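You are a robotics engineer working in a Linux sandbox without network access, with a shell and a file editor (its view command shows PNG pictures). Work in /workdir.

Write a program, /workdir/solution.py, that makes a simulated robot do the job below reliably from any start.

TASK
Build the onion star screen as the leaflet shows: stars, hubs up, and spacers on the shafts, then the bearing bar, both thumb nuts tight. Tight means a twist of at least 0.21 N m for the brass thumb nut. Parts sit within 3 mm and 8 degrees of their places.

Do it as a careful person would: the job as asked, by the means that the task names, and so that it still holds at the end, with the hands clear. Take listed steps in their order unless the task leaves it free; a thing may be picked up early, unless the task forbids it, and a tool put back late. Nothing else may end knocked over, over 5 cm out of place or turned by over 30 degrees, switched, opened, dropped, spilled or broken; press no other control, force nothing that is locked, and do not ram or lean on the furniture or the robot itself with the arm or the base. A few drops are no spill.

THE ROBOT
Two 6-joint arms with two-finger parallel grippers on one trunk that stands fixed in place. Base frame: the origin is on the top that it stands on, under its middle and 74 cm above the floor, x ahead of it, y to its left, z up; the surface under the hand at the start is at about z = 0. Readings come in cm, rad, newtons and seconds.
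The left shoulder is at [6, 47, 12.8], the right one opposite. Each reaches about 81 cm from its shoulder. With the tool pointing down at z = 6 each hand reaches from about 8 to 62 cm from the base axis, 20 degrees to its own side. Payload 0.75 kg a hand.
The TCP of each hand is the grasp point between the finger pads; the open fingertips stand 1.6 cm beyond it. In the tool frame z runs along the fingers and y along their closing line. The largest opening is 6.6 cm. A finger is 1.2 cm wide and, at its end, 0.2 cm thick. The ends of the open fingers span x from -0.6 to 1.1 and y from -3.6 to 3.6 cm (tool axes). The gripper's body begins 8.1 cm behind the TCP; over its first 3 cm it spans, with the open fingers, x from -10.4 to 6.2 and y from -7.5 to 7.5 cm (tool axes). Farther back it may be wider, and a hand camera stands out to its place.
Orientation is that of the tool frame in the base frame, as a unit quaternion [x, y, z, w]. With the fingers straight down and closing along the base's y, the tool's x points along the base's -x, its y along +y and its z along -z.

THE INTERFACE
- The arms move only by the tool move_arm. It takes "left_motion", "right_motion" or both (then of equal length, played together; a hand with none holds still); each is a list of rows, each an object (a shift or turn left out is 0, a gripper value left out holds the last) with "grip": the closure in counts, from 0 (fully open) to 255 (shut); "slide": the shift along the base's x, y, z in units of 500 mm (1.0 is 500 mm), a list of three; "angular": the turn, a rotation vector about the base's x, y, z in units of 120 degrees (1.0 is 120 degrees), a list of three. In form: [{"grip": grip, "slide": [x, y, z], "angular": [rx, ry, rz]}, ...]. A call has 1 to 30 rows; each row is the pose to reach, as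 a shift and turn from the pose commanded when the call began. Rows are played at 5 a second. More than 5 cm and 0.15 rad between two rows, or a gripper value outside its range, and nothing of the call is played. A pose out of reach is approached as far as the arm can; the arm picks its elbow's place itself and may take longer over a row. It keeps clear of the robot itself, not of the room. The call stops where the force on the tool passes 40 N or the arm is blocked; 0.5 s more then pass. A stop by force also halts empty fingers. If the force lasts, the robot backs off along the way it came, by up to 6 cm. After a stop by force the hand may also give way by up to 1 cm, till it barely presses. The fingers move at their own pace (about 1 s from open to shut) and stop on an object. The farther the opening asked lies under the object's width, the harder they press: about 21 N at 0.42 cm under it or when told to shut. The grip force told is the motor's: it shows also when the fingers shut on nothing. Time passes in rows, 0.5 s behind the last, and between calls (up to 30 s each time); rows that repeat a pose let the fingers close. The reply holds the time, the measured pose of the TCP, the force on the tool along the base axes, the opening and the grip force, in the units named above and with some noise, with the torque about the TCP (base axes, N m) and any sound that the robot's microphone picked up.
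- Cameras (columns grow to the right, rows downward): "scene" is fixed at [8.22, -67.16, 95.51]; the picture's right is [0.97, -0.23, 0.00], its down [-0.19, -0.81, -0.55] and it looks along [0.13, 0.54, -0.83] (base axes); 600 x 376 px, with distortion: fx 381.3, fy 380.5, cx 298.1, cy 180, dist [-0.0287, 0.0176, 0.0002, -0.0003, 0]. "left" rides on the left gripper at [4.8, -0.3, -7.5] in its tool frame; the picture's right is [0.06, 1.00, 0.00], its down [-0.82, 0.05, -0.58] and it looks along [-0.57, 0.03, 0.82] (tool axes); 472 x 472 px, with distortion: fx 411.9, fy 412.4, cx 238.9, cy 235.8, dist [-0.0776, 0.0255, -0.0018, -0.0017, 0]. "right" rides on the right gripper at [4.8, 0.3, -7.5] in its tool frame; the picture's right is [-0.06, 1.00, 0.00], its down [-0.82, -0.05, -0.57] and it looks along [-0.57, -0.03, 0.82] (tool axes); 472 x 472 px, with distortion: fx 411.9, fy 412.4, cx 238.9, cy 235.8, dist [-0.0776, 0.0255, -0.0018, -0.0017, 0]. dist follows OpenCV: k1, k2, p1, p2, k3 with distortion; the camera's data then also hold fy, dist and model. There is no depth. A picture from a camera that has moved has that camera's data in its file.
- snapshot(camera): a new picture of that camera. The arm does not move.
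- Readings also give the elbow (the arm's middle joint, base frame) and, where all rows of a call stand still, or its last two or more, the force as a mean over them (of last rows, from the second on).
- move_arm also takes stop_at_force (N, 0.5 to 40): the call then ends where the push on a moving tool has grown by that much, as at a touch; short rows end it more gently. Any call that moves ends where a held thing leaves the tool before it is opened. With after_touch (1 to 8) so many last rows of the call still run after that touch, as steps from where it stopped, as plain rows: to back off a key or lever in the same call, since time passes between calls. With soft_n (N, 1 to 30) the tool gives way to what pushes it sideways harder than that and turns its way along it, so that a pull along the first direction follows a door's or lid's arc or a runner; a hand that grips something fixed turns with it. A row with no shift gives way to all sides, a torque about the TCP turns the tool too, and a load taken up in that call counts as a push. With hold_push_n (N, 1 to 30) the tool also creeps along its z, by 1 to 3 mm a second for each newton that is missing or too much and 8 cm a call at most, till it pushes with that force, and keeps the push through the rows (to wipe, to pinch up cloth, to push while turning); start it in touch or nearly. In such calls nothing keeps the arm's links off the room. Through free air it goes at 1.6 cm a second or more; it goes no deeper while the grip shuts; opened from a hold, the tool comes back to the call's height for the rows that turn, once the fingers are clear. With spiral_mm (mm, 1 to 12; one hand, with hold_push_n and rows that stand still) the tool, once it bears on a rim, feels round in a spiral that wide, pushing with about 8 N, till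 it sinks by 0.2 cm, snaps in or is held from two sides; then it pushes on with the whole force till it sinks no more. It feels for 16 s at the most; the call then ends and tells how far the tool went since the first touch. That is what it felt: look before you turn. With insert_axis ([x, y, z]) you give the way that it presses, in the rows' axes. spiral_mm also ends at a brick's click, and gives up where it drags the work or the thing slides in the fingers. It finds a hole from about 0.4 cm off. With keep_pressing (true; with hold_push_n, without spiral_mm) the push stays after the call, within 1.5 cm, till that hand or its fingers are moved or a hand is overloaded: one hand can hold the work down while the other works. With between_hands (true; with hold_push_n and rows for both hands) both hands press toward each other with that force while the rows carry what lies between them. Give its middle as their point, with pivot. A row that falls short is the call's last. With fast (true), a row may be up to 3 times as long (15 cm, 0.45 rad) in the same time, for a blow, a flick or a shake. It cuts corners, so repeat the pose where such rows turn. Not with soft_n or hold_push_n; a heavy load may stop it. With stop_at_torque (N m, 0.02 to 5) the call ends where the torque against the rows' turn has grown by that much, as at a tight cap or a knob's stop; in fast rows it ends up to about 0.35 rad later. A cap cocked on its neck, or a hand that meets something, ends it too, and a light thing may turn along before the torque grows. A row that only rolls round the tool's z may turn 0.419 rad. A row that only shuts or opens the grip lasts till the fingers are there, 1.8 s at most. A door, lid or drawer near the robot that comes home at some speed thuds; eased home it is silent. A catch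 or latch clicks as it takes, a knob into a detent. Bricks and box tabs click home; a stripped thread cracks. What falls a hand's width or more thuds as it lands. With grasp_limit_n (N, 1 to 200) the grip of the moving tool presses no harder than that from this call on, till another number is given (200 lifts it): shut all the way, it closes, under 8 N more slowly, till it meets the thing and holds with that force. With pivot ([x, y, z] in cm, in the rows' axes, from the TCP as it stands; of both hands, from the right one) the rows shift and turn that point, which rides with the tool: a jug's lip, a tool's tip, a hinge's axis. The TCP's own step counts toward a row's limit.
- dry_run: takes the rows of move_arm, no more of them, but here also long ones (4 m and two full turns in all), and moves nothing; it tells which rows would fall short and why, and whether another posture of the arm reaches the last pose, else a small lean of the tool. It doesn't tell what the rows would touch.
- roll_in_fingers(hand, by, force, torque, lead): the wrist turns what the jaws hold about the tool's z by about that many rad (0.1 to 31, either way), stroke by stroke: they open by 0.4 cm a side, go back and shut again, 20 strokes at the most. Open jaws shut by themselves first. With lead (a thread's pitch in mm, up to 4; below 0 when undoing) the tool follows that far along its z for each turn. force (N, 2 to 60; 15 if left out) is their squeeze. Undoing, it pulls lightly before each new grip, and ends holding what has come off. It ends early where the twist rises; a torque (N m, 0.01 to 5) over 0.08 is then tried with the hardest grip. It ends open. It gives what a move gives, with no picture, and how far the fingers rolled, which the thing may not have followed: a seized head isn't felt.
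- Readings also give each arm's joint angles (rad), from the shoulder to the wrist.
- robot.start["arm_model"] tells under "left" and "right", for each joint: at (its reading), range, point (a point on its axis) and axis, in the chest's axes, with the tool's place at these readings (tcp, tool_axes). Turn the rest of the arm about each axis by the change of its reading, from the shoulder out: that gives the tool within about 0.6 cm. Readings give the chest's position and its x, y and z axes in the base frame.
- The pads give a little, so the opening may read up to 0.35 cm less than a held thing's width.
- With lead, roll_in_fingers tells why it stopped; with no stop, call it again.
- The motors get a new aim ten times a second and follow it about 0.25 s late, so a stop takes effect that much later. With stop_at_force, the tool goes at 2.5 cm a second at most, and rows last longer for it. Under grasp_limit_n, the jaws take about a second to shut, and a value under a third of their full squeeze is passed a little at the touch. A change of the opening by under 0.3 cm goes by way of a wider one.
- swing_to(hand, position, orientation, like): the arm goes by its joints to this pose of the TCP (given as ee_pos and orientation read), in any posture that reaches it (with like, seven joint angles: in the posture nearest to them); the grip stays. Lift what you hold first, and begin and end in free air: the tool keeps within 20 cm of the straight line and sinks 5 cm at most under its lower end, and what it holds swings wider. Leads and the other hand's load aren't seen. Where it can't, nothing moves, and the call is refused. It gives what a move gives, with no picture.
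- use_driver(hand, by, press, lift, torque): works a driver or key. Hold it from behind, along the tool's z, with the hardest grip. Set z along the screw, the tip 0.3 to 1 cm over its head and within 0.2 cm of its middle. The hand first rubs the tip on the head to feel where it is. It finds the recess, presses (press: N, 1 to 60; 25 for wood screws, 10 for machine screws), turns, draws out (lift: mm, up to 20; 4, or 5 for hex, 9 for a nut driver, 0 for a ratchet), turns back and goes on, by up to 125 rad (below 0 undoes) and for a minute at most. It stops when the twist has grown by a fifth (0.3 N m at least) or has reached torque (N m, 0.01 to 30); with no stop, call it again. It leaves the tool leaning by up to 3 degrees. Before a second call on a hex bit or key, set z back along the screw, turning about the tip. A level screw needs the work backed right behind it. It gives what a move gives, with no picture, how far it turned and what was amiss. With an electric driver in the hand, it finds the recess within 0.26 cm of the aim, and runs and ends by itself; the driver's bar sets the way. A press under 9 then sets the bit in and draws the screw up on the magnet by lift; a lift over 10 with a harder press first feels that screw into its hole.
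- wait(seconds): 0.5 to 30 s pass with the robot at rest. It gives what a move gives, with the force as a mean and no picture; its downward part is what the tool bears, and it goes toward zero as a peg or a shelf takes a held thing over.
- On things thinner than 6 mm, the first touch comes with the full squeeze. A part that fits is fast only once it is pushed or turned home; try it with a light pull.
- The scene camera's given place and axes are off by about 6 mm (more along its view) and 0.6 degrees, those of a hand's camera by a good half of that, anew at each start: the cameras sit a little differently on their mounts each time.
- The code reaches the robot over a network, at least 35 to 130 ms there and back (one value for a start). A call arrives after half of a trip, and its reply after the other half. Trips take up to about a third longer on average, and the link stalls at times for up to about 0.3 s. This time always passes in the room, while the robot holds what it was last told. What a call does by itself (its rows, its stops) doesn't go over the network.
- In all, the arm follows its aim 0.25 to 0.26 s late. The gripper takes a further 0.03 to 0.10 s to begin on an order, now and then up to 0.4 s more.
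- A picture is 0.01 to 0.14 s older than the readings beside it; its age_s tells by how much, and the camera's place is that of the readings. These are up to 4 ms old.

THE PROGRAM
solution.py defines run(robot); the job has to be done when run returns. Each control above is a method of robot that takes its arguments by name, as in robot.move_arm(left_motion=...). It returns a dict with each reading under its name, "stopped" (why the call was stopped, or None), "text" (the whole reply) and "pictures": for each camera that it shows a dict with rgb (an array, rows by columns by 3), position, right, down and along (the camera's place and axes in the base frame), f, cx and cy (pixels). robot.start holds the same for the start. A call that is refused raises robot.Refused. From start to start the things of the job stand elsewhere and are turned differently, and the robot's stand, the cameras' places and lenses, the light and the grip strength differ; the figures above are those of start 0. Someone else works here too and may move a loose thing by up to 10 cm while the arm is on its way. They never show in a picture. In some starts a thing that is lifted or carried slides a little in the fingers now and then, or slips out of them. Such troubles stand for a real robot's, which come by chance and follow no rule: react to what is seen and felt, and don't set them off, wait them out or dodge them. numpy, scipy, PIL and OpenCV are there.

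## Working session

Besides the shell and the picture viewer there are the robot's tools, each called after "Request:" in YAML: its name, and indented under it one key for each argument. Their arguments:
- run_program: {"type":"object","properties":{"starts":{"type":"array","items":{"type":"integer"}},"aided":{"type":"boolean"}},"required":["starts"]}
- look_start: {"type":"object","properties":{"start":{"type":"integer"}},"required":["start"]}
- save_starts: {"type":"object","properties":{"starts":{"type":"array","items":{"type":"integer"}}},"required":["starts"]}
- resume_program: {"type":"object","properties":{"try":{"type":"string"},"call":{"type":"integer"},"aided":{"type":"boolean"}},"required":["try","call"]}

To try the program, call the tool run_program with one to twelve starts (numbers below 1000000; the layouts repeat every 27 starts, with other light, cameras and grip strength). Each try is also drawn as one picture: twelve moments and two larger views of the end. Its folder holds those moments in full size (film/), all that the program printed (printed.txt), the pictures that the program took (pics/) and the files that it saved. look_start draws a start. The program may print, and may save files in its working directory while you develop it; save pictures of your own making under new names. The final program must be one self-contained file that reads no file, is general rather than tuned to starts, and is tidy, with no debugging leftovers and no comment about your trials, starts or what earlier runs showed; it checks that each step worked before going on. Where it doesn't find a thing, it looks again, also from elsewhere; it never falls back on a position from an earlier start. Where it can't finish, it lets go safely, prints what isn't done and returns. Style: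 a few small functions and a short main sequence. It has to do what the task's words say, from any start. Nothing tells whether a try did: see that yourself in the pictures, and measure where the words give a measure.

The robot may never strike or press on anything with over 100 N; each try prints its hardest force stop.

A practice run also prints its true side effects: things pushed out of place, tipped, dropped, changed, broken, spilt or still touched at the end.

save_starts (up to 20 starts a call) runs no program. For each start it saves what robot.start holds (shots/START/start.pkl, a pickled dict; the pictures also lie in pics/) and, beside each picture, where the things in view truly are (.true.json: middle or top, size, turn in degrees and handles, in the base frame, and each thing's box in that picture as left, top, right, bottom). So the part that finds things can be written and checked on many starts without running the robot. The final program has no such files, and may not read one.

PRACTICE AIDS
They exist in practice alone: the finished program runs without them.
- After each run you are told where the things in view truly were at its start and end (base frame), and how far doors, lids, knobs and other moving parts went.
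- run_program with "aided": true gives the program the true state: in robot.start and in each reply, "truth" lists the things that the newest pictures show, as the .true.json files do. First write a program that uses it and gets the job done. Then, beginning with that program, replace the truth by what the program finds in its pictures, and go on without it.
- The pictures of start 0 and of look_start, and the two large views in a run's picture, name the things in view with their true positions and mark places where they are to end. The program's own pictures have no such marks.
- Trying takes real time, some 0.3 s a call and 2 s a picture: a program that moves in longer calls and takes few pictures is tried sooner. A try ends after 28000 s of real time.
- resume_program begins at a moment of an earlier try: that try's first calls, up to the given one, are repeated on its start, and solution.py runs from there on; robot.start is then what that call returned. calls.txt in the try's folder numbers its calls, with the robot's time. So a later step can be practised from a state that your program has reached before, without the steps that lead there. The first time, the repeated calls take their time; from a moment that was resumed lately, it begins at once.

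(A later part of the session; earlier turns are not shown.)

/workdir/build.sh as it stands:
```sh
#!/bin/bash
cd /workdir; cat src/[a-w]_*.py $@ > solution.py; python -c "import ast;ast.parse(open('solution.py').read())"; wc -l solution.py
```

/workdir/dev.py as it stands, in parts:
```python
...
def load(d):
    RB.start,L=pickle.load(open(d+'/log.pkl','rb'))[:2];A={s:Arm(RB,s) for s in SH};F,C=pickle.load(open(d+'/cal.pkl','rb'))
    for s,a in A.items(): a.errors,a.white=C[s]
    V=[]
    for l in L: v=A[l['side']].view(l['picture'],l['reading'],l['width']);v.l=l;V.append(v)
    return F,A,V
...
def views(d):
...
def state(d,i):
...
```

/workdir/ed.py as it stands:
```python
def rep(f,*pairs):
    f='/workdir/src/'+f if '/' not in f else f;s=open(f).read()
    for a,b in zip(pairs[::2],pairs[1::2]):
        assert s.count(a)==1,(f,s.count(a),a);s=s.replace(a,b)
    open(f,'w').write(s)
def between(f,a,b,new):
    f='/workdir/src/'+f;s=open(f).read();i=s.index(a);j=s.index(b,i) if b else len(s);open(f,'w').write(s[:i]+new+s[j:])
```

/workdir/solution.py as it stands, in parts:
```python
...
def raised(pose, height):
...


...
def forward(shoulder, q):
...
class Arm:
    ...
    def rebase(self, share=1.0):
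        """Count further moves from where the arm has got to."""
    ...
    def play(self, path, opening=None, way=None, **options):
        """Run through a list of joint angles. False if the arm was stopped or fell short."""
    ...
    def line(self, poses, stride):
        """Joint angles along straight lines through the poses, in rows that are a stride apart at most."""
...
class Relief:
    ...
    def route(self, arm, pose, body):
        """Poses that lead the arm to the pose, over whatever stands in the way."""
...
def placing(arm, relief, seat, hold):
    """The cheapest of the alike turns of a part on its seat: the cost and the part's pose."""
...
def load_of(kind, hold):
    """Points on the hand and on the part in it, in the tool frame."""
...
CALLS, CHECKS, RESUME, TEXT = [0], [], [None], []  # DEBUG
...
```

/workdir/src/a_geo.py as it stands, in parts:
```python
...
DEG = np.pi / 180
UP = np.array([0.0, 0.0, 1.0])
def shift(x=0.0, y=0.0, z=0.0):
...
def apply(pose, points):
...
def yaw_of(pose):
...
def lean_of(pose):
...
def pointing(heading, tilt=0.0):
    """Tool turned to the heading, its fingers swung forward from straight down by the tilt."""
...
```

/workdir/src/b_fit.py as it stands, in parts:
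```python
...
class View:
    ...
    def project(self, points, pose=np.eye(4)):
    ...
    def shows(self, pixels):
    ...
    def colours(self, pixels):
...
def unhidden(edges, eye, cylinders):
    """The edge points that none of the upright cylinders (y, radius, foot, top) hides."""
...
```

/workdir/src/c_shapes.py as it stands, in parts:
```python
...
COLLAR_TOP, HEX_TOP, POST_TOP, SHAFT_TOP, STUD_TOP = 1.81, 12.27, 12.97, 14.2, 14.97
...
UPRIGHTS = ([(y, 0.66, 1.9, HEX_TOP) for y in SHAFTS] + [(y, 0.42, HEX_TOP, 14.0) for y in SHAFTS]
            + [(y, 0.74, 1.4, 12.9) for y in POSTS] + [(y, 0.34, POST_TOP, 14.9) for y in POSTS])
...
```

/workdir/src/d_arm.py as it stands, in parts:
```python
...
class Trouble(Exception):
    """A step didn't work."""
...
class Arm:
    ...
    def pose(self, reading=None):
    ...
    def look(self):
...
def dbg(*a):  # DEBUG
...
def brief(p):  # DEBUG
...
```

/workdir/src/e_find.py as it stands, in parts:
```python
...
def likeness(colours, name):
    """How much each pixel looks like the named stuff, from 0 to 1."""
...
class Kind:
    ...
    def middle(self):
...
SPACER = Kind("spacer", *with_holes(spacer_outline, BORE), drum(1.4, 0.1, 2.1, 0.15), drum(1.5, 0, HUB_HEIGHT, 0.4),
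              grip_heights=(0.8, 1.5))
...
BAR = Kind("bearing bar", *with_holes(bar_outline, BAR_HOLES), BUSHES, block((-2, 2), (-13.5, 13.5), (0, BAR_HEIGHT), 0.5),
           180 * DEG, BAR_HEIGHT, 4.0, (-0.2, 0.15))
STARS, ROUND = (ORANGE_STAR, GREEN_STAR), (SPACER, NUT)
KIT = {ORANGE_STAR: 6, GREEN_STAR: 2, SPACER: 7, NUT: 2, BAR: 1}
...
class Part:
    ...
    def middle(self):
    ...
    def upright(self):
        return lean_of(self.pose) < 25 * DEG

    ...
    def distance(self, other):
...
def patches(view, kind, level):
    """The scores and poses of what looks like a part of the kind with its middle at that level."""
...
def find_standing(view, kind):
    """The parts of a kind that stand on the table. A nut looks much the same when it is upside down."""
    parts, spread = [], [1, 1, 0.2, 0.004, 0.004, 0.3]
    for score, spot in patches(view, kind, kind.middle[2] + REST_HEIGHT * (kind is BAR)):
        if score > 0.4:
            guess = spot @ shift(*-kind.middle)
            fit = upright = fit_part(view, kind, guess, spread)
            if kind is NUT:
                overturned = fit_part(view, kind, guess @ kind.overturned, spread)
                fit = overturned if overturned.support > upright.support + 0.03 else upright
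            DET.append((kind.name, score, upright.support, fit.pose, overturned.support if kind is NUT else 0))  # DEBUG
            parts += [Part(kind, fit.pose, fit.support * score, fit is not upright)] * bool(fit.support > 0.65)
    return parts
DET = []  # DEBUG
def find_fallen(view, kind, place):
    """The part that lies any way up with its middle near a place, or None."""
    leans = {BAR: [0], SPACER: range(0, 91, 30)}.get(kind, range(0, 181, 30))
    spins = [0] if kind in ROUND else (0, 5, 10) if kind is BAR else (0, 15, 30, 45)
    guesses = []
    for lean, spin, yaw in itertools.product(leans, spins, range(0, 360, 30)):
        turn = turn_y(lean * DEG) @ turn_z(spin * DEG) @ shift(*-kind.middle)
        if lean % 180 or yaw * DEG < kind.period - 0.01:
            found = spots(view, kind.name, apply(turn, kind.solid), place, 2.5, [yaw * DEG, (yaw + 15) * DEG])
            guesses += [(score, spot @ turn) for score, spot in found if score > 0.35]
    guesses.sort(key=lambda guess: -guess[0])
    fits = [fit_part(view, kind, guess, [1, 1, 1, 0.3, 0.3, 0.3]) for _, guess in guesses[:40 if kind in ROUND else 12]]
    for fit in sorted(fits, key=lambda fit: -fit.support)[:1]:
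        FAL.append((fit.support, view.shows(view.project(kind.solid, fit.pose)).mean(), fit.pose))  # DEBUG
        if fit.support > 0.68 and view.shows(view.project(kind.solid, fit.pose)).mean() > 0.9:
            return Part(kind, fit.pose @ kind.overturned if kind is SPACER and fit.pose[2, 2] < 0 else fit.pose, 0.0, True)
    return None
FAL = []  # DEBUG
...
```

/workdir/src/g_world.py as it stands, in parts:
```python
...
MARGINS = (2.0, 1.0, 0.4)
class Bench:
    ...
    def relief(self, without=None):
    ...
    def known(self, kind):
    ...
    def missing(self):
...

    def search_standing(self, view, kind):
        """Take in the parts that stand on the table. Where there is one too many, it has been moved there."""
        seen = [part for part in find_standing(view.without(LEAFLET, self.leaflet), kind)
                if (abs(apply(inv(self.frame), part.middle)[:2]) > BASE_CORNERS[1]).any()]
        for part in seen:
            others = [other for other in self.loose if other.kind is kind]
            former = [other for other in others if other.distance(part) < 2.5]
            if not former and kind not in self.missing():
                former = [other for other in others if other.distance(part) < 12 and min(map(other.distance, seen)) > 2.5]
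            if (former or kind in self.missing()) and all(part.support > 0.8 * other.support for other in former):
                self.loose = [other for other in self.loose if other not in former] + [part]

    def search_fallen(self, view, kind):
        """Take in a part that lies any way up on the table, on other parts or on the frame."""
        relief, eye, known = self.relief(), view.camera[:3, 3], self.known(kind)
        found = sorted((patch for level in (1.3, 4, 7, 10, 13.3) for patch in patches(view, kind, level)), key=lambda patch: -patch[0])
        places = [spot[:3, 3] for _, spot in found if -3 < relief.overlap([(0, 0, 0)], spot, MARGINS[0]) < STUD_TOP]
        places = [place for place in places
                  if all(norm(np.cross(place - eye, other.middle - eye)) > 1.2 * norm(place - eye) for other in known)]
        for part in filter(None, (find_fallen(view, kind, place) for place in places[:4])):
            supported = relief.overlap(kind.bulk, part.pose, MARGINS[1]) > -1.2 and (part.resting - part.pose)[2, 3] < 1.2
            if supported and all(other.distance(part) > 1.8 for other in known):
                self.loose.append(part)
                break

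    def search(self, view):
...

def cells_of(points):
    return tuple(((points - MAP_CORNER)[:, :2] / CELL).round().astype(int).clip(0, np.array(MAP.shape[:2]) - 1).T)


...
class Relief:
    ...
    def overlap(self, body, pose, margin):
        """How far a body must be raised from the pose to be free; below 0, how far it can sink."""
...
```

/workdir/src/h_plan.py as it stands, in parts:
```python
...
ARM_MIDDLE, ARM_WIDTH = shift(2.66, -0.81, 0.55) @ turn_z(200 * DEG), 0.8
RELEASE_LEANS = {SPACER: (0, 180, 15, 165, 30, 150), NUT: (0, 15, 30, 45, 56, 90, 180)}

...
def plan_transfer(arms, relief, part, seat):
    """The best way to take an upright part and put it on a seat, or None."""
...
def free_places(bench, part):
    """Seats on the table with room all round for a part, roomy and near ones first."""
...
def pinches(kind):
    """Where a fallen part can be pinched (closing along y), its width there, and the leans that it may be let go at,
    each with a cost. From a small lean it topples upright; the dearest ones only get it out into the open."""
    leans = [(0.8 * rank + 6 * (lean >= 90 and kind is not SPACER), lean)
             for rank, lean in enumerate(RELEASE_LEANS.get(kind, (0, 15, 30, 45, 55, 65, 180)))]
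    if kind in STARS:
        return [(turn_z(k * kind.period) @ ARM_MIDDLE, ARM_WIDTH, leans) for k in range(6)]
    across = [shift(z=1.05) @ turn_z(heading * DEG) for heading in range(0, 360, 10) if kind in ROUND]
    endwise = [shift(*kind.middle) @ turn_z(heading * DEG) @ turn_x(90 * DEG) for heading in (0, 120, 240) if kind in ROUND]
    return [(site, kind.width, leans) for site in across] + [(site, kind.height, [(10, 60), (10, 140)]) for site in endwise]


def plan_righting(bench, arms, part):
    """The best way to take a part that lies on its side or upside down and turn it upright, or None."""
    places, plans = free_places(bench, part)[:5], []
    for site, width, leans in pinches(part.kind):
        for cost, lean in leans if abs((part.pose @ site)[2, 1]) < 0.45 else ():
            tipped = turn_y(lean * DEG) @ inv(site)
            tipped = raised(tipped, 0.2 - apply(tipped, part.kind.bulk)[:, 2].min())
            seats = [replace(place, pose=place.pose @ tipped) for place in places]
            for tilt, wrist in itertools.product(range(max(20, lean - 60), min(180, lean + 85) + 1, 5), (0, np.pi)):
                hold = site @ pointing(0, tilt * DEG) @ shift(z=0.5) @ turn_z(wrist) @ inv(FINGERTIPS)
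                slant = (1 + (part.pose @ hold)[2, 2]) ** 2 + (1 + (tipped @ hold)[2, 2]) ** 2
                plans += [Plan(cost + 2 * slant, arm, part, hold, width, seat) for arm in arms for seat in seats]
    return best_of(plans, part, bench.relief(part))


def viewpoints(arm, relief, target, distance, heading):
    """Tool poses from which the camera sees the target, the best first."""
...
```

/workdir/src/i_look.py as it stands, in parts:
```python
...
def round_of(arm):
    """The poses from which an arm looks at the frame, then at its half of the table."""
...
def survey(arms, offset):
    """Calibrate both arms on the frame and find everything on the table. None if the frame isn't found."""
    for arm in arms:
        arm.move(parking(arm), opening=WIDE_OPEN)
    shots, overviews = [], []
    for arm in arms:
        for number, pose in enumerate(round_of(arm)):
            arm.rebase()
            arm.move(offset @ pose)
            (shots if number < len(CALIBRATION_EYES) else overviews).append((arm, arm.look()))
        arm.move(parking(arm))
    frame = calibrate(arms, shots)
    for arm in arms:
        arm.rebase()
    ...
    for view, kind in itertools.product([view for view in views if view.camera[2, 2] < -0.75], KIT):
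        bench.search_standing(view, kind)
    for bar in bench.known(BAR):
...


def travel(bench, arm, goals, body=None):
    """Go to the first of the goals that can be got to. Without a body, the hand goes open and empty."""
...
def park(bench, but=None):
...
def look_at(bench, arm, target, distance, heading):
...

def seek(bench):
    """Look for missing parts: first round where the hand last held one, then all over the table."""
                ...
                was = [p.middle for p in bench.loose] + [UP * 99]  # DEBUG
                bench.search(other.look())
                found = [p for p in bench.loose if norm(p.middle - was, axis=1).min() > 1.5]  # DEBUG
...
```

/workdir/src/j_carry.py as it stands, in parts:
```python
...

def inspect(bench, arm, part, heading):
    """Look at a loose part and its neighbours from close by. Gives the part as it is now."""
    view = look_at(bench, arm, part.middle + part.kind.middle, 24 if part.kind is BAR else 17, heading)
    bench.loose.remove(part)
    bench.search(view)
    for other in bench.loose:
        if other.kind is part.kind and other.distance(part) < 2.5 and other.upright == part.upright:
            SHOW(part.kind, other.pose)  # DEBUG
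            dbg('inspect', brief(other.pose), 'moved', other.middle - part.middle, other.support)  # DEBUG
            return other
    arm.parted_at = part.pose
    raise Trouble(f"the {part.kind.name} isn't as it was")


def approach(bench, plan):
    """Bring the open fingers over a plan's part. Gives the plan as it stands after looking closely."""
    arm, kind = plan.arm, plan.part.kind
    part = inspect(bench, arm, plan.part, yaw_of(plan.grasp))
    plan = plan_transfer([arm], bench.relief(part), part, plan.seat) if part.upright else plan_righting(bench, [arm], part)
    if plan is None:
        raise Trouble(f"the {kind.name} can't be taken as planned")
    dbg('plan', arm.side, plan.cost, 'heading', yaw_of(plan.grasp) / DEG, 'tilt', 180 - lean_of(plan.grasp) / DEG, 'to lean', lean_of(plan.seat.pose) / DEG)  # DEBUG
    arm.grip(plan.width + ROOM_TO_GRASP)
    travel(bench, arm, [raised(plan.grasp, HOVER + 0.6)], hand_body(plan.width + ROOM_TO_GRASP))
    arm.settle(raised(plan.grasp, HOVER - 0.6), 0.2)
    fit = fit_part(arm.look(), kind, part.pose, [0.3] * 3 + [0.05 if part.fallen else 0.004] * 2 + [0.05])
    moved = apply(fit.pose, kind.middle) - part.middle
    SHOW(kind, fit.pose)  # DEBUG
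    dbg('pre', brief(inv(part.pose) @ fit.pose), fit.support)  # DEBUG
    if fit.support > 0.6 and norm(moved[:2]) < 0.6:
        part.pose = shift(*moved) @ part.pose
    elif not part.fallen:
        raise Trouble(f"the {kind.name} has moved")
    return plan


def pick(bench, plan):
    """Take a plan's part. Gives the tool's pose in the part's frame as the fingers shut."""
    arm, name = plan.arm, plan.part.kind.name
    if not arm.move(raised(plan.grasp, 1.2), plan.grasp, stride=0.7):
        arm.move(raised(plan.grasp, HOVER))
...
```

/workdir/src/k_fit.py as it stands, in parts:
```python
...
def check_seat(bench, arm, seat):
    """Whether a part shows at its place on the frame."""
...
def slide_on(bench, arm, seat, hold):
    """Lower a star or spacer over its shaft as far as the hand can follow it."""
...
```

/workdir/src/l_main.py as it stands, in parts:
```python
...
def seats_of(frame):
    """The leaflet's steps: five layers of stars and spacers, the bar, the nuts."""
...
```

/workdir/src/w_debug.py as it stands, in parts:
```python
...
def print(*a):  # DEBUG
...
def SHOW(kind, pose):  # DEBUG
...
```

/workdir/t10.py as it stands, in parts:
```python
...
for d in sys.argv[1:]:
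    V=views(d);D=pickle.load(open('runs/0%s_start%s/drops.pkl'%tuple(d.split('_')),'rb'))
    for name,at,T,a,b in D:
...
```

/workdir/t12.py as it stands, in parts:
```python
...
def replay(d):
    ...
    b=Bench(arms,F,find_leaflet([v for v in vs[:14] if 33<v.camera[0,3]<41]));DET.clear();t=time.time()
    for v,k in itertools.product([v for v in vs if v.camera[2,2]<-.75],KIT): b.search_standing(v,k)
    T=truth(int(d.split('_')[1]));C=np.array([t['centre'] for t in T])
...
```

```bash
cd /workdir && cat > t13.py <<'EOF'
# replay searches after drops
from dev import *
for d in sys.argv[1:]:
    V=views(d);p='runs/0%s_start%s'%tuple(d.split('_'));D=pickle.load(open(p+'/drops.pkl','rb'));C=pickle.load(open(p+'/log.pkl','rb'))[2]
    idx=[i for i,c in enumerate(C) if c['name']=='drop'];extra=[]
    for (name,at,T,a,e),i in zip(D,idx):
        b=state(d,i);base=list(b.loose);b.loose+=extra;t=time.time();o=[]
        for n in range(a,e):
            if not b.missing(): break
            was=[q.middle for q in b.loose]+[UP*99];FAL.clear();b.search(V[n])
            new=[q for q in b.loose if norm(q.middle-was,axis=1).min()>1.5];extra+=new
            o.append('[%d]'%(n+1)+''.join(' %s %s lean %.0f %s'%(q.kind.name[:3],q.middle.round(1),lean_of(q.pose)/DEG,'F' if q.fallen else 's') for q in new)+' '+str([(round(f[0],2),round(f[1],1)) for f in FAL]).replace('np.float64',''))
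            for q in new:
                if q.fallen or q.kind is BAR:
                    t1=time.time();seat=[s for s in seats_of(b.frame)[len(b.fitted):] if s.kind is q.kind][0]
                    pl=plan_righting(b,b.arms,q) if not q.upright else next(filter(None,(plan_transfer(b.arms,b.relief(q),q,s) for s in [seat]+free_places(b,q)[:5])),None)
                    o.append('PLAN '+('%s c%.1f tilt %.0f w%.1f lean %.0f at %s'%(pl.arm.side,pl.cost,180-lean_of(pl.grasp)/DEG,pl.width,lean_of(pl.seat.pose)/DEG,pl.seat.pose[:3,3].round()) if pl else 'none')+' %.0fs'%(time.time()-t1))
        print(d,name[:6],*o,'%.0fs'%(time.time()-t))
EOF
export OMP_NUM_THREADS=1; (python t13.py 27_13 27_15 > /tmp/o1 2>&1 &  python t13.py 27_16 > /tmp/o2 2>&1; wait); cat /tmp/o1 /tmp/o2
```

```text
27_13 orange [82] [((0.44), (1.0)), ((0.39), (1.0)), ((0.39), (1.0)), ((0.33), (1.0))] [83] ora [32.6  5.6  7.5] lean 1 F [((0.72), (1.0))] PLAN left c1.5 tilt 1 w3.0 lean 0 at [33.  5.  6.] 0s 7s
27_13 spacer [88] spa [ 39.2 -10.1   1.5] lean 32 F [((0.84), (1.0))] PLAN none 2s 4s
27_13 spacer [94] [((0.49), (1.0))] [95] spa [47.  13.9  1.3] lean 22 F [((0.52), (1.0)), ((0.85), (1.0))] PLAN left c3.2 tilt 5 w3.0 lean 0 at [33. -6.  8.] 0s 4s
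27_13 green  [100] [] [101] [] [102] gre [ 54.5 -10.6   2.1] lean 139 F [((0.82), (1.0))] PLAN right c13.9 tilt 41 w0.8 lean 180 at [ 14. -28.   2.] 0s 10s
27_13 spacer [106] spa [40.8  2.8  0.9] lean 0 s [] 1s
27_13 orange [112] [((0.38), (1.0)), ((0.32), (1.0))] [113] spa [ 42.1 -12.3   0.9] lean 0 s [((0.4), (1.0)), ((0.55), (1.0))] [114] [] 13s
27_13 orange [118] [((0.66), (1.0)), ((0.38), (1.0)), ((0.24), (1.0)), ((0.4), (1.0))] [119] ora [32.7  5.4 13.4] lean 8 F [((0.71), (1.0))] PLAN left c1.3 tilt 8 w3.0 lean 0 at [33.  5.  6.] 0s [120] [((0.37), (1.0)), ((0.39), (1.0))] 14s
27_13 bearin [124] bea [44.4 11.   0.4] lean 0 s [((0.37), (1.0)), ((0.39), (1.0)), ((0.38), (1.0)), ((0.38), (1.0))] PLAN none 0s [125] [((0.34), (1.0)), ((0.4), (1.0))] [126] [((0.39), (0.9)), ((0.44), (0.8))] 16s
27_13 thumb  [130] thu [ 37.1 -16.4   0.5] lean 92 F [((0.68), (1.0)), ((0.32), (1.0)), ((0.3), (1.0)), ((0.82), (1.0))] PLAN right c6.0 tilt 30 w3.0 lean 45 at [ 27. -30.   1.] 4s [131] [((0.34), (1.0)), ((0.42), (1.0)), ((0.3), (1.0)), ((0.34), (1.0))] [132] [((0.32), (0.7)), ((0.33), (0.9))] 27s
27_13 thumb  [136] thu [ 46.1 -23.4   0.6] lean 0 s [] [137] [((0.37), (1.0)), ((0.6), (1.0)), ((0.41), (1.0)), ((0.52), (1.0))] [138] [] 16s
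27_15 orange [88] [((0.44), (1.0)), ((0.44), (1.0))] [89] ora [27.1  8.9  1.4] lean 174 F [((0.84), (1.0))] PLAN left c7.8 tilt 62 w0.8 lean 55 at [31. 32.  4.] 1s 7s
27_15 spacer [94] [] [95] [] [96] [] 4s
27_15 spacer [100] [((0.99), (0.2))] [101] [((0.55), (1.0)), ((0.62), (1.0)), ((0.51), (1.0))] [102] spa [43.4  2.4  1. ] lean 0 s [((0.66), (1.0))] 12s
27_15 green  [106] [] [107] [] [108] [] 15s
27_15 spacer [112] spa [38.6 -0.4  1. ] lean 89 F [((0.85), (1.0))] PLAN right c14.5 tilt 2 w2.2 lean 90 at [ 18. -21.   2.] 3s [113] [] [114] [((0.57), (1.0))] 18s
27_15 orange [118] [((0.89), (0.7))] [119] ora [25.7 -6.   1.3] lean 174 F [((0.68), (1.0))] PLAN right c7.8 tilt 53 w0.8 lean 65 at [ 24. -34.   4.] 1s [120] spa [ 17.9 -17.    1. ] lean 0 s [((0.43), (1.0))] 25s
27_15 orange [124] ora [31.8 -0.5  7.6] lean 0 F [((0.69), (1.0))] PLAN right c0.6 tilt 15 w3.0 lean 0 at [32. -0.  6.] 0s [125] [] [126] [] 19s
27_15 bearin [130] spa [46.7  4.1  0.9] lean 0 s spa [ 52.4 -24.6   0.7] lean 88 F [((0.73), (1.0))] PLAN right c12.8 tilt 17 w2.2 lean 90 at [ 30. -35.   2.] 2s [131] [] [132] [] 20s
27_15 thumb  [136] thu [ 46.7 -18.7   0.5] lean 0 s [((0.37), (1.0)), ((0.31), (1.0)), ((0.26), (1.0)), ((0.3), (1.0)), ((0.38), (1.0))] [137] [((0.44), (1.0)), ((0.3), (1.0)), ((0.28), (1.0)), ((0.21), (1.0)), ((0.22), (1.0))] [138] [((0.28), (1.0)), ((0.25), (1.0)), ((0.25), (1.0)), ((0.25), (1.0))] 18s
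27_15 thumb  [142] [((0.87), (0.4)), ((0.57), (1.0)), ((0.57), (1.0)), ((0.16), (1.0)), ((0.1), (0.9)), ((0.17), (1.0))] [143] [((0.46), (1.0)), ((0.48), (1.0)), ((0.35), (1.0)), ((0.78), (0.9)), ((0.5), (1.0)), ((0.42), (1.0))] [144] thu [ 39.7 -28.8   0.6] lean 180 F [] PLAN right c10.8 tilt 0 w3.0 lean 180 at [ 46. -34.   2.] 5s 33s
27_16 spacer [48] [((0.46), (1.0)), ((0.59), (1.0)), ((0.63), (1.0))] [49] [((0.82), (1.0)), ((0.35), (1.0)), ((0.55), (1.0)), ((0.6), (1.0)), ((0.74), (0.6))] [50] [((0.48), (1.0)), ((0.61), (1.0)), ((0.61), (1.0))] 29s
27_16 spacer [54] spa [35.3  6.8  2.1] lean 1 F [((0.92), (1.0))] PLAN left c4.1 tilt 25 w3.0 lean 0 at [32. -2.  4.] 0s [55] spa [44.1 18.1  0.8] lean 51 F [((0.75), (0.5)), ((0.65), (0.4)), ((0.72), (1.0))] PLAN none 2s [56] [] 22s
27_16 green  [60] gre [23.7  7.1  1.5] lean 10 F [((0.83), (1.0))] PLAN left c1.2 tilt 16 w3.0 lean 0 at [32.  4.  4.] 0s [61] [] [62] [((0.36), (0.8)), ((0.4), (0.8))] 13s
27_16 spacer [66] spa [38.9 -1.2  0.8] lean 0 s [] [67] [] [68] [] 12s
27_16 orange [72] ora [ 36.9 -22.4   1.2] lean 0 s [] [73] [] [74] [] 11s
27_16 orange [78] ora [16.  19.8  1.1] lean 0 s [] [79] [] [80] [] 9s
27_16 spacer [84] [((0.67), (1.0)), ((0.46), (1.0)), ((0.46), (1.0)), ((0.64), (1.0))] [85] [((0.35), (1.0)), ((0.46), (1.0)), ((0.62), (1.0)), ((0.45), (1.0)), ((0.92), (0.2))] [86] [((0.46), (1.0)), ((0.5), (1.0)), ((0.46), (1.0))] 40s
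27_16 spacer [90] spa [32.5 -4.9  5. ] lean 88 F [((0.64), (1.0)), ((0.79), (1.0))] PLAN none 4s [91] [((0.63), (0.9)), ((0.42), (1.0))] [92] spa [22.8 -2.   1.2] lean 89 F [((0.97), (1.0))] PLAN right c2.8 tilt 46 w3.0 lean 180 at [46.  6.  2.] 1s 27s
27_16 green  [96] gre [ 37.8 -12.7   1.6] lean 170 F [((0.92), (1.0))] PLAN right c8.2 tilt 46 w0.8 lean 65 at [ 26. -36.   4.] 1s [97] [] [98] [] 19s
27_16 spacer [102] [((0.45), (1.0)), ((0.53), (1.0)), ((0.55), (1.0)), ((0.67), (1.0))] [103] [((0.59), (1.0)), ((0.61), (1.0)), ((0.44), (1.0)), ((0.56), (1.0))] [104] [((0.58), (1.0)), ((0.53), (1.0)), ((0.44), (1.0))] 42s
27_16 orange [108] ora [ 20.  -12.9   1.1] lean 0 s spa [37.3  7.7  1.2] lean 89 F [((0.51), (1.0)), ((0.53), (1.0)), ((0.72), (1.0))] PLAN none 2s [109] [((0.81), (1.0))] [110] [] 21s
27_16 orange [114] ora [31.4 12.4  4.4] lean 124 F [((0.81), (1.0))] PLAN none 1s [115] [((0.4), (0.6))] [116] [((0.47), (1.0)), ((0.41), (1.0))] 14s
27_16 bearin [120] [((0.39), (1.0)), ((0.42), (1.0))] [121] [((0.48), (1.0)), ((0.48), (1.0))] [122] [((0.34), (1.0)), ((0.35), (1.0)), ((0.32), (1.0))] 18s
27_16 thumb  [126] thu [ 35.  -14.    0.7] lean 0 s [((0.49), (1.0)), ((0.42), (1.0)), ((0.17), (1.0)), ((0.18), (1.0)), ((0.29), (1.0)), ((0.69), (1.0))] [127] [((0.42), (1.0)), ((0.79), (1.0)), ((0.24), (1.0)), ((0.16), (1.0)), ((0.19), (0.7)), ((0.21), (1.0))] [128] [((0.22), (0.6)), ((0.21), (1.0)), ((0.27), (1.0)), ((0.2), (0.8))] 21s
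```

```bash
cd /workdir && cat > /tmp/e5.py <<'EOF'
from ed import *
between('g_world.py','    def search_fallen(','def cells_of(','''    def suspects(self, view, kind):
        """The places on the table, on other parts or on the frame that show a kind's colour where none is known."""
        relief, eye = self.relief(), view.camera[:3, 3]
        found = sorted((patch for level in (1.3, 4, 7, 10, 13.3) for patch in patches(view, kind, level)), key=lambda patch: -patch[0])
        places = [spot[:3, 3] for _, spot in found if -3 < relief.overlap([(0, 0, 0)], spot, MARGINS[0]) < STUD_TOP]
        return [place for place in places
                if all(norm(np.cross(place - eye, other.middle - eye)) > 1.2 * norm(place - eye) for other in self.known(kind))]

    def search_fallen(self, view, kind, places):
        """Take in and give the first part that lies at one of the places, any way up."""
        for part in filter(None, (find_fallen(view, kind, place) for place in places)):
            borne = self.relief().overlap(kind.bulk, part.pose, MARGINS[1]) > -1.2 and (part.resting - part.pose)[2, 3] < 1.2
            if borne and all(other.distance(part) > 1.8 for other in self.known(kind)):
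                self.loose.append(part)
                return part
        return None


''')
rep('g_world.py','''    def search_standing(self, view, kind):''','''    def search(self, view, kind):''')
rep('i_look.py','bench.search_standing(','bench.search(')
s=open('src/j_carry.py').read();between('j_carry.py','def inspect(','def approach(','')
between('i_look.py','def seek(',None,'''def inspect(bench, arm, part, heading):
    """Look at a loose part and its neighbours from close by. Gives the part as it is now."""
    view = look_at(bench, arm, part.middle + part.kind.middle, 24 if part.kind is BAR else 17, heading)
    bench.loose.remove(part)
    for kind in KIT:
        bench.search(view, kind)
    if part.kind in bench.missing():
        bench.search_fallen(view, part.kind, [part.middle])
    for other in bench.loose:
        if other.kind is part.kind and other.distance(part) < 2.5 and other.upright == part.upright:
            SHOW(part.kind, other.pose)  # DEBUG
            dbg('inspect', brief(other.pose), 'moved', other.middle - part.middle, FAL[-1][0] if other.fallen and FAL else other.support)  # DEBUG
            return other
    arm.parted_at = part.pose
    raise Trouble(f"the {part.kind.name} isn't as it was")


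def look_for_missing(bench, arm, goals):
    """Search one view for the missing parts. What seems to be a fallen one is checked from close by."""
    park(bench, but=arm)
    travel(bench, arm, goals)
    view = arm.look()
    for kind in bench.missing():
        bench.search(view, kind)
    dbg('seek', arm.side, 'missing', [k.name for k in bench.missing()])  # DEBUG
    for kind in bench.missing():
        part = bench.search_fallen(view, kind, bench.suspects(view, kind)[:12 if kind is BAR else 4])
        if part:
            SHOW(kind, part.pose); dbg('suspect', part.middle, lean_of(part.pose) / DEG, FAL[-1][0])  # DEBUG
            nearest = min(bench.arms, key=lambda other: norm(other.shoulder - part.middle) - 12 * (other is arm))
            inspect(bench, nearest, part, yaw_of(nearest.pose()))


def seek(bench):
    """Look for missing parts: first round where the hand last held one, then all over the table."""
    arm = bench.busy
    last = arm.pose() if arm.parted_at is None else arm.parted_at
    looks = [(arm, viewpoints(arm, bench.relief(), last[:3, 3] * [1, 1, 0], 32, yaw_of(last) + turn * DEG)[:5]) for turn in (0, 80, -80)]
    looks += [(other, [pose]) for other in sorted(bench.arms, key=lambda other: other is not arm) for pose in round_of(other)]
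    for other, goals in looks:
        if bench.missing():
            with suppress(Trouble):
                look_for_missing(bench, other, goals)
''')
rep('e_find.py','< 25 * DEG','< 40 * DEG','if score > 0.4:','if score > (0.25 if kind is BAR else 0.4):','if score > 0.35]',']','for score, spot in found ]','for score, spot in found]',
'fit.support > 0.68 and','fit.support > (0.72 if kind in ROUND else 0.6) and')
rep('h_plan.py','''    leans = [(0.8 * rank + 6 * (lean >= 90 and kind is not SPACER), lean)
             for rank, lean in enumerate(RELEASE_LEANS.get(kind, (0, 15, 30, 45, 55, 65, 180)))]
''','''    leans = [((min(lean, 180 - lean) if kind is SPACER else lean) ** 1.5 / 100, lean)
             for lean in RELEASE_LEANS.get(kind, (0, 15, 30, 45, 55, 65, 180))]
''','''            for tilt, wrist in itertools.product(range(max(20, lean - 60), min(180, lean + 85) + 1, 5), (0, np.pi)):
                hold = site @ pointing(0, tilt * DEG) @ shift(z=0.5) @''','''            for tilt, wrist in itertools.product(range(max(20, lean - 60), min(180, lean + 85) + 1, 5), (0, np.pi)):
                depth = 0.5 if part.kind in STARS else 0.5 * np.sin(tilt * DEG) ** 6
                hold = site @ pointing(0, tilt * DEG) @ shift(z=depth) @''','56, 90, 180','55, 90, 180')
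EOF
PYTHONPATH=. python /tmp/e5.py; ./build.sh; sed -i 's/search_standing/search/' t12.py
cat > /tmp/t.py <<'EOF'
from dev import *
for d,n in (('27_15',130),('27_16',120),('27_13',124)):
  V=views(d)
  for v in (V[n-1],V[n],V[n+1]):
    for lv in (1.3,1.8): print(d,lv,[(round(float(s),2),p[:2,3].round().tolist(),round(yaw_of(p)/DEG)) for s,p in patches(v,BAR,lv)[:4]])
    DET.clear();print([(p.middle,p.support) for p in find_standing(v,BAR)],[round(x[2],2) for x in DET[:3]])
EOF
export OMP_NUM_THREADS=1; PYTHONPATH=. python /tmp/t.py | sed 's/np.float64//g'
```

```text
1543 solution.pyTraceback (most recent call last):
  File "/tmp/t.py", line 1, in <module>
    from dev import *
  File "/workdir/dev.py", line 2, in <module>
    for _f in sorted(glob.glob('/workdir/src/[a-w]_*.py')): exec(compile(open(_f).read(),_f,'exec'))
                                                            ~~~~^^^^^^^^^^^^^^^^^^^^^^^^^^^^^^^^^^^^
  File "/workdir/src/a_geo.py", line 7, in <module>
    import cv2
ModuleNotFoundError: No module named 'cv2'
```

```bash
cd /workdir && export OMP_NUM_THREADS=1; python - < /tmp/t.py | sed 's/np.float64//g'
```

```text
27_15 1.3 [(0.74, [42.0, 3.0], 10), (0.56, [41.0, 8.0], 10), (0.49, [44.0, -3.0], 10), (0.41, [45.0, 8.0], 155)]
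27_15 1.8 [(0.64, [42.0, 3.0], 10), (0.52, [41.0, 8.0], 10), (0.48, [43.0, -3.0], 10), (0.41, [47.0, 10.0], 105)]
[(array([42.645,  2.255,  0.567]), (0.5902686532844466)), (array([41.489,  8.075,  0.749]), (0.44301937893371346))] [(0.93), (0.85), (0.62)]
27_15 1.3 [(0.77, [42.0, 3.0], 10), (0.56, [43.0, -3.0], 10), (0.53, [41.0, 8.0], 10), (0.41, [60.0, -6.0], 170)]
27_15 1.8 [(0.69, [42.0, 3.0], 10), (0.51, [43.0, -3.0], 10), (0.49, [41.0, 8.0], 10), (0.42, [60.0, -6.0], 170)]
[(array([42.648,  2.223,  0.482]), (0.65485844715124)), (array([41.427,  8.065,  0.764]), (0.3612257856322523))] [(0.95), (0.63), (0.73)]
27_15 1.3 [(0.75, [43.0, 3.0], 10), (0.55, [42.0, 8.0], 10), (0.51, [44.0, -3.0], 10), (0.44, [47.0, 10.0], 105)]
27_15 1.8 [(0.65, [42.0, 3.0], 10), (0.53, [41.0, 9.0], 10), (0.48, [43.0, -3.0], 10), (0.44, [47.0, 10.0], 105)]
[(array([42.678,  2.255,  0.562]), (0.6030000468325457)), (array([41.526,  8.076,  0.744]), (0.447592165065846)), (array([40.372, 13.88 ,  0.948]), (0.2716360359895085))] [(0.93), (0.85), (0.62)]
27_16 1.3 [(0.84, [45.0, 19.0], 0), (0.58, [45.0, 25.0], 0), (0.54, [45.0, 13.0], 0), (0.44, [48.0, 21.0], 40)]
27_16 1.8 [(0.74, [45.0, 19.0], 0), (0.55, [45.0, 25.0], 0), (0.5, [45.0, 14.0], 0), (0.45, [48.0, 21.0], 40)]
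[(array([44.455, 19.157,  1.481]), (0.49497677071624346)), (array([44.431, 25.075,  1.624]), (0.42886464875663993))] [(0.67), (0.77), (0.47)]
27_16 1.3 [(0.7, [44.0, 19.0], 0), (0.54, [44.0, 14.0], 175), (0.49, [45.0, 25.0], 0), (0.44, [48.0, 20.0], 30)]
27_16 1.8 [(0.7, [44.0, 19.0], 0), (0.53, [44.0, 13.0], 175), (0.5, [44.0, 25.0], 0), (0.46, [48.0, 20.0], 30)]
[(array([44.526, 19.41 ,  1.563]), (0.5223249027907125)), (array([44.404, 13.465,  1.323]), (0.3453069715895243)), (array([44.599, 25.274,  1.906]), (0.3499207778790355))] [(0.74), (0.66), (0.69)]
27_16 1.3 [(0.77, [44.0, 19.0], 0), (0.56, [44.0, 25.0], 0), (0.5, [45.0, 13.0], 0), (0.44, [27.0, -7.0], 100)]
27_16 1.8 [(0.73, [44.0, 20.0], 0), (0.53, [44.0, 25.0], 0), (0.5, [44.0, 14.0], 0), (0.43, [39.0, -8.0], 65)]
[(array([44.425, 19.208,  1.531]), (0.49363769509413713)), (array([44.325, 25.123,  1.684]), (0.4134672881019144))] [(0.68), (0.79), (0.47)]
27_13 1.3 [(0.79, [44.0, 11.0], 0), (0.57, [44.0, 6.0], 0), (0.52, [44.0, 17.0], 0), (0.49, [50.0, 20.0], 115)]
27_13 1.8 [(0.67, [44.0, 12.0], 0), (0.51, [44.0, 6.0], 0), (0.49, [50.0, 20.0], 115), (0.48, [44.0, 18.0], 0)]
[(array([44.398, 11.012,  0.418]), (0.6455378450663647)), (array([44.367,  5.217,  0.619]), (0.33097107639643925)), (array([44.416, 16.933,  0.532]), (0.4375143463790812))] [(0.96), (0.65), (0.26)]
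27_13 1.3 [(0.74, [44.0, 11.0], 0), (0.51, [44.0, 17.0], 0), (0.5, [44.0, 5.0], 0), (0.45, [49.0, 19.0], 110)]
27_13 1.8 [(0.66, [44.0, 11.0], 0), (0.48, [44.0, 5.0], 0), (0.48, [44.0, 17.0], 0), (0.45, [61.0, -2.0], 170)]
[(array([44.363, 10.899,  0.285]), (0.6345031382429388)), (array([44.205,  5.063,  0.599]), (0.37803688006478553)), (array([44.257, 16.8  ,  0.544]), (0.3453455265579629))] [(0.96), (0.78), (0.73)]
27_13 1.3 [(0.76, [44.0, 11.0], 0), (0.55, [44.0, 17.0], 0), (0.53, [44.0, 6.0], 0), (0.48, [47.0, 17.0], 155)]
27_13 1.8 [(0.67, [44.0, 12.0], 0), (0.51, [44.0, 17.0], 0), (0.49, [44.0, 6.0], 0), (0.46, [46.0, 17.0], 155)]
[(array([44.341, 10.96 ,  0.416]), (0.6469362588965342)), (array([44.333, 16.883,  0.555]), (0.45735734648948717)), (array([44.276,  5.175,  0.639]), (0.31991055614390423)), (array([44.268, 22.818,  0.89 ]), (0.2444916116591006))] [(0.97), (0.9), (0.66)]
```

```bash
cd /workdir && python - <<'EOF'
from ed import *
rep('e_find.py','[], [1, 1, 0.2, 0.004, 0.004, 0.3]','[], [1, 1, 0.6, 0.1, 0.004, 0.3] if kind is BAR else [1, 1, 0.2, 0.004, 0.004, 0.3]','if score > (0.25 if kind is BAR else 0.4):','if score > (0.3 if kind is BAR else 0.4):')
EOF
cat > t14.py <<'EOF'
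from dev import *
def feat(view,frame,kind,pose):
    def visible(edges,eye):
        on_frame = np.c_[apply(inv(frame) @ pose, edges[:, :3]), np.arange(len(edges))]
        return edges[unhidden(on_frame, apply(inv(frame) @ pose, eye), UPRIGHTS)[:, 3].astype(int)]
    fit=view.fit(lambda eye:visible(kind.outline(eye),eye), pose, [0.1, 0.1, 0.15, 0.01, 0.01, 0.07], (5, 3, 2))
    eye=(inv(fit.pose)@view.camera)[:3,3]
    pts=kind.solid[norm(kind.solid[:,:2],axis=1)>.95]
    px=view.project(visible(pts,eye)[None],fit.pose);col=likeness(view.colours(px),kind.name)[view.shows(px)].mean()
    return fit.support,col,fit.pose[2,3]-pose[2,3]
P,N=[],[]
for d in sys.argv[1:]:
    V=views(d);p='runs/0%s_start%s'%tuple(d.split('_'));C=pickle.load(open(p+'/log.pkl','rb'))[2];F=C[0]['bench']['frame'];S=seats_of(F)
    for n,l in enumerate(V.log):
        if l['tag']=='look_at' and l.get('show'):
            name,pose=l['show'][0]
            for i,s in enumerate(S[:16]):
                if s.kind.name==name and norm((s.pose-pose)[:3,3])<.5:
                    v=V[n];P.append((d,n+1,i,name[:3],*feat(v,F,s.kind,s.pose)))
                    for j,t in enumerate(S[:16]):
                        if j>i and (norm((t.pose-s.pose)[:3,3])<2.5 or j==15 and i==14): N.append((d,n+1,j,t.kind.name[:3],*feat(v,F,t.kind,t.pose)))
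for nm in ('spa','ora','gre','bea'):
    p=np.array([x[4:] for x in P if x[3]==nm]);q=np.array([x[4:] for x in N if x[3]==nm])
    print(nm,len(p),'pos sup',np.sort(p[:,0])[:5].round(2),'col',np.sort(p[:,1])[:5].round(2),'prod',np.sort(p[:,0]*p[:,1])[:4].round(2),'dz',p[:,2].min().round(2),p[:,2].max().round(2))
    print('   ',len(q),'neg sup',np.sort(q[:,0])[-5:].round(2),'col',np.sort(q[:,1])[-5:].round(2),'prod',np.sort(q[:,0]*q[:,1])[-4:].round(2))
EOF
export OMP_NUM_THREADS=1; python t14.py 25_3 25_6 25_7 25_8 25_9 25_10 25_14 25_22 27_11 27_13 27_15 27_16 21_2 21_24 21_26 21_4 20_0 20_1 20_12 20_5
```

```text
spa 113 pos sup [0.46 0.47 0.48 0.48 0.49] col [0.88 0.9  0.91 0.93 0.94] prod [0.45 0.45 0.46 0.47] dz -0.28 -0.07
    95 neg sup [0.46 0.46 0.46 0.48 0.49] col [0.15 0.18 0.18 0.2  0.21] prod [0.04 0.05 0.05 0.05]
ora 90 pos sup [0.67 0.69 0.7  0.71 0.73] col [0.95 0.96 0.96 0.96 0.96] prod [0.66 0.66 0.68 0.68] dz -0.07 0.08
    60 neg sup [0.12 0.13 0.15 0.15 0.16] col [0.1  0.1  0.11 0.13 0.32] prod [0.01 0.01 0.01 0.05]
gre 29 pos sup [0.8  0.8  0.8  0.81 0.81] col [0.85 0.86 0.87 0.89 0.89] prod [0.69 0.69 0.7  0.72] dz -0.19 0.06
    41 neg sup [0.09 0.09 0.09 0.1  0.1 ] col [0.08 0.08 0.08 0.08 0.08] prod [0.01 0.01 0.01 0.01]
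bea 11 pos sup [0.74 0.79 0.8  0.8  0.88] col [0.94 0.95 0.98 0.98 0.98] prod [0.74 0.76 0.78 0.79] dz -0.05 0.04
    24 neg sup [0.13 0.14 0.14 0.14 0.15] col [0.92 0.94 0.94 0.95 0.96] prod [0.11 0.11 0.11 0.13]
```

```bash
cd /workdir && python - <<'EOF'
from ed import *
between('k_fit.py','def check_seat(','def slide_on(','''def check_seat(bench, arm, seat):
    """Whether a part's outline and colour show at its place on the frame."""
    def visible(points, eye):
        numbered = np.c_[apply(on_frame, points[:, :3]), np.arange(len(points))]
        return points[unhidden(numbered, apply(on_frame, eye), UPRIGHTS)[:, 3].astype(int)]

    kind, on_frame = seat.kind, inv(bench.frame) @ seat.pose
    ring = kind.solid[norm(kind.solid[:, :2], axis=1) > 0.95]
    for heading in (20, 60, 140):
        view = look_at(bench, arm, apply(seat.pose, kind.height * UP), 28 - seat.pose[2, 3] / 2, -arm.sign * heading * DEG)
        fit = view.fit(lambda eye: visible(kind.outline(eye), eye), seat.pose, [0.1, 0.1, 0.15, 0.01, 0.01, 0.07], (5, 3, 2))
        pixels = view.project(visible(ring, (inv(fit.pose) @ view.camera)[:3, 3])[None], fit.pose)
        colour = likeness(view.colours(pixels), kind.name).mean()
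        SHOW(kind, fit.pose)  # DEBUG
        dbg('seated', brief(inv(seat.pose) @ fit.pose), fit.support, colour)  # DEBUG
        if fit.support * colour > 0.3 and abs((fit.pose - seat.pose)[2, 3]) < 0.45:
            return True
    return False


''')
EOF
cat > src/x_slip.py <<'EOF'
RNG=[None];DROPPED=set();RATE=0.6
_bring=bring
def bring(bench,arm,seat,hold):
    RNG[0]=rng=RNG[0] or np.random.default_rng(int(abs(bench.frame[0,3])*1e4)+len(bench.fitted))
    if id(seat) not in DROPPED and rng.uniform()<RATE and not (RESUME[0] and len(bench.fitted)==len(RESUME[0]['bench']['fitted'])):
        DROPPED.add(id(seat))
        pose=placing(arm,bench.relief(),seat,hold)[1];goal=raised(pose@hold,seat.entry+1.4)
        way=bench.relief().route(arm,goal,load_of(seat.kind,hold))
        if way:
            path=arm.line(way,2.6);path+=path[-1:]*3;k=int(rng.uniform(.3,.92)*(len(path)-3));n=[0];orig=arm.robot
            class Dropper:
                Refused=orig.Refused
                def move_arm(s,**kw):
                    for r in kw[arm.side+'_motion']:
                        n[0]+=1
                        if n[0]>k: r['grip']=60
                    return orig.move_arm(**kw)
            arm.robot=Dropper();arm.play(path[:k+4]);arm.robot=orig;arm.rebase();arm.holding=False
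            print('DROP',seat.kind.name,(forward(arm.shoulder,path[k])@inv(hold))[:3,3].round(1));raise Trouble('drop')
    return _bring(bench,arm,seat,hold)
EOF
./build.sh src/x_slip.py; export OMP_NUM_THREADS=1; python -m pyflakes solution.py 2>&1 | head
```

```text
1564 solution.py
python3.13: No module named pyflakes
```

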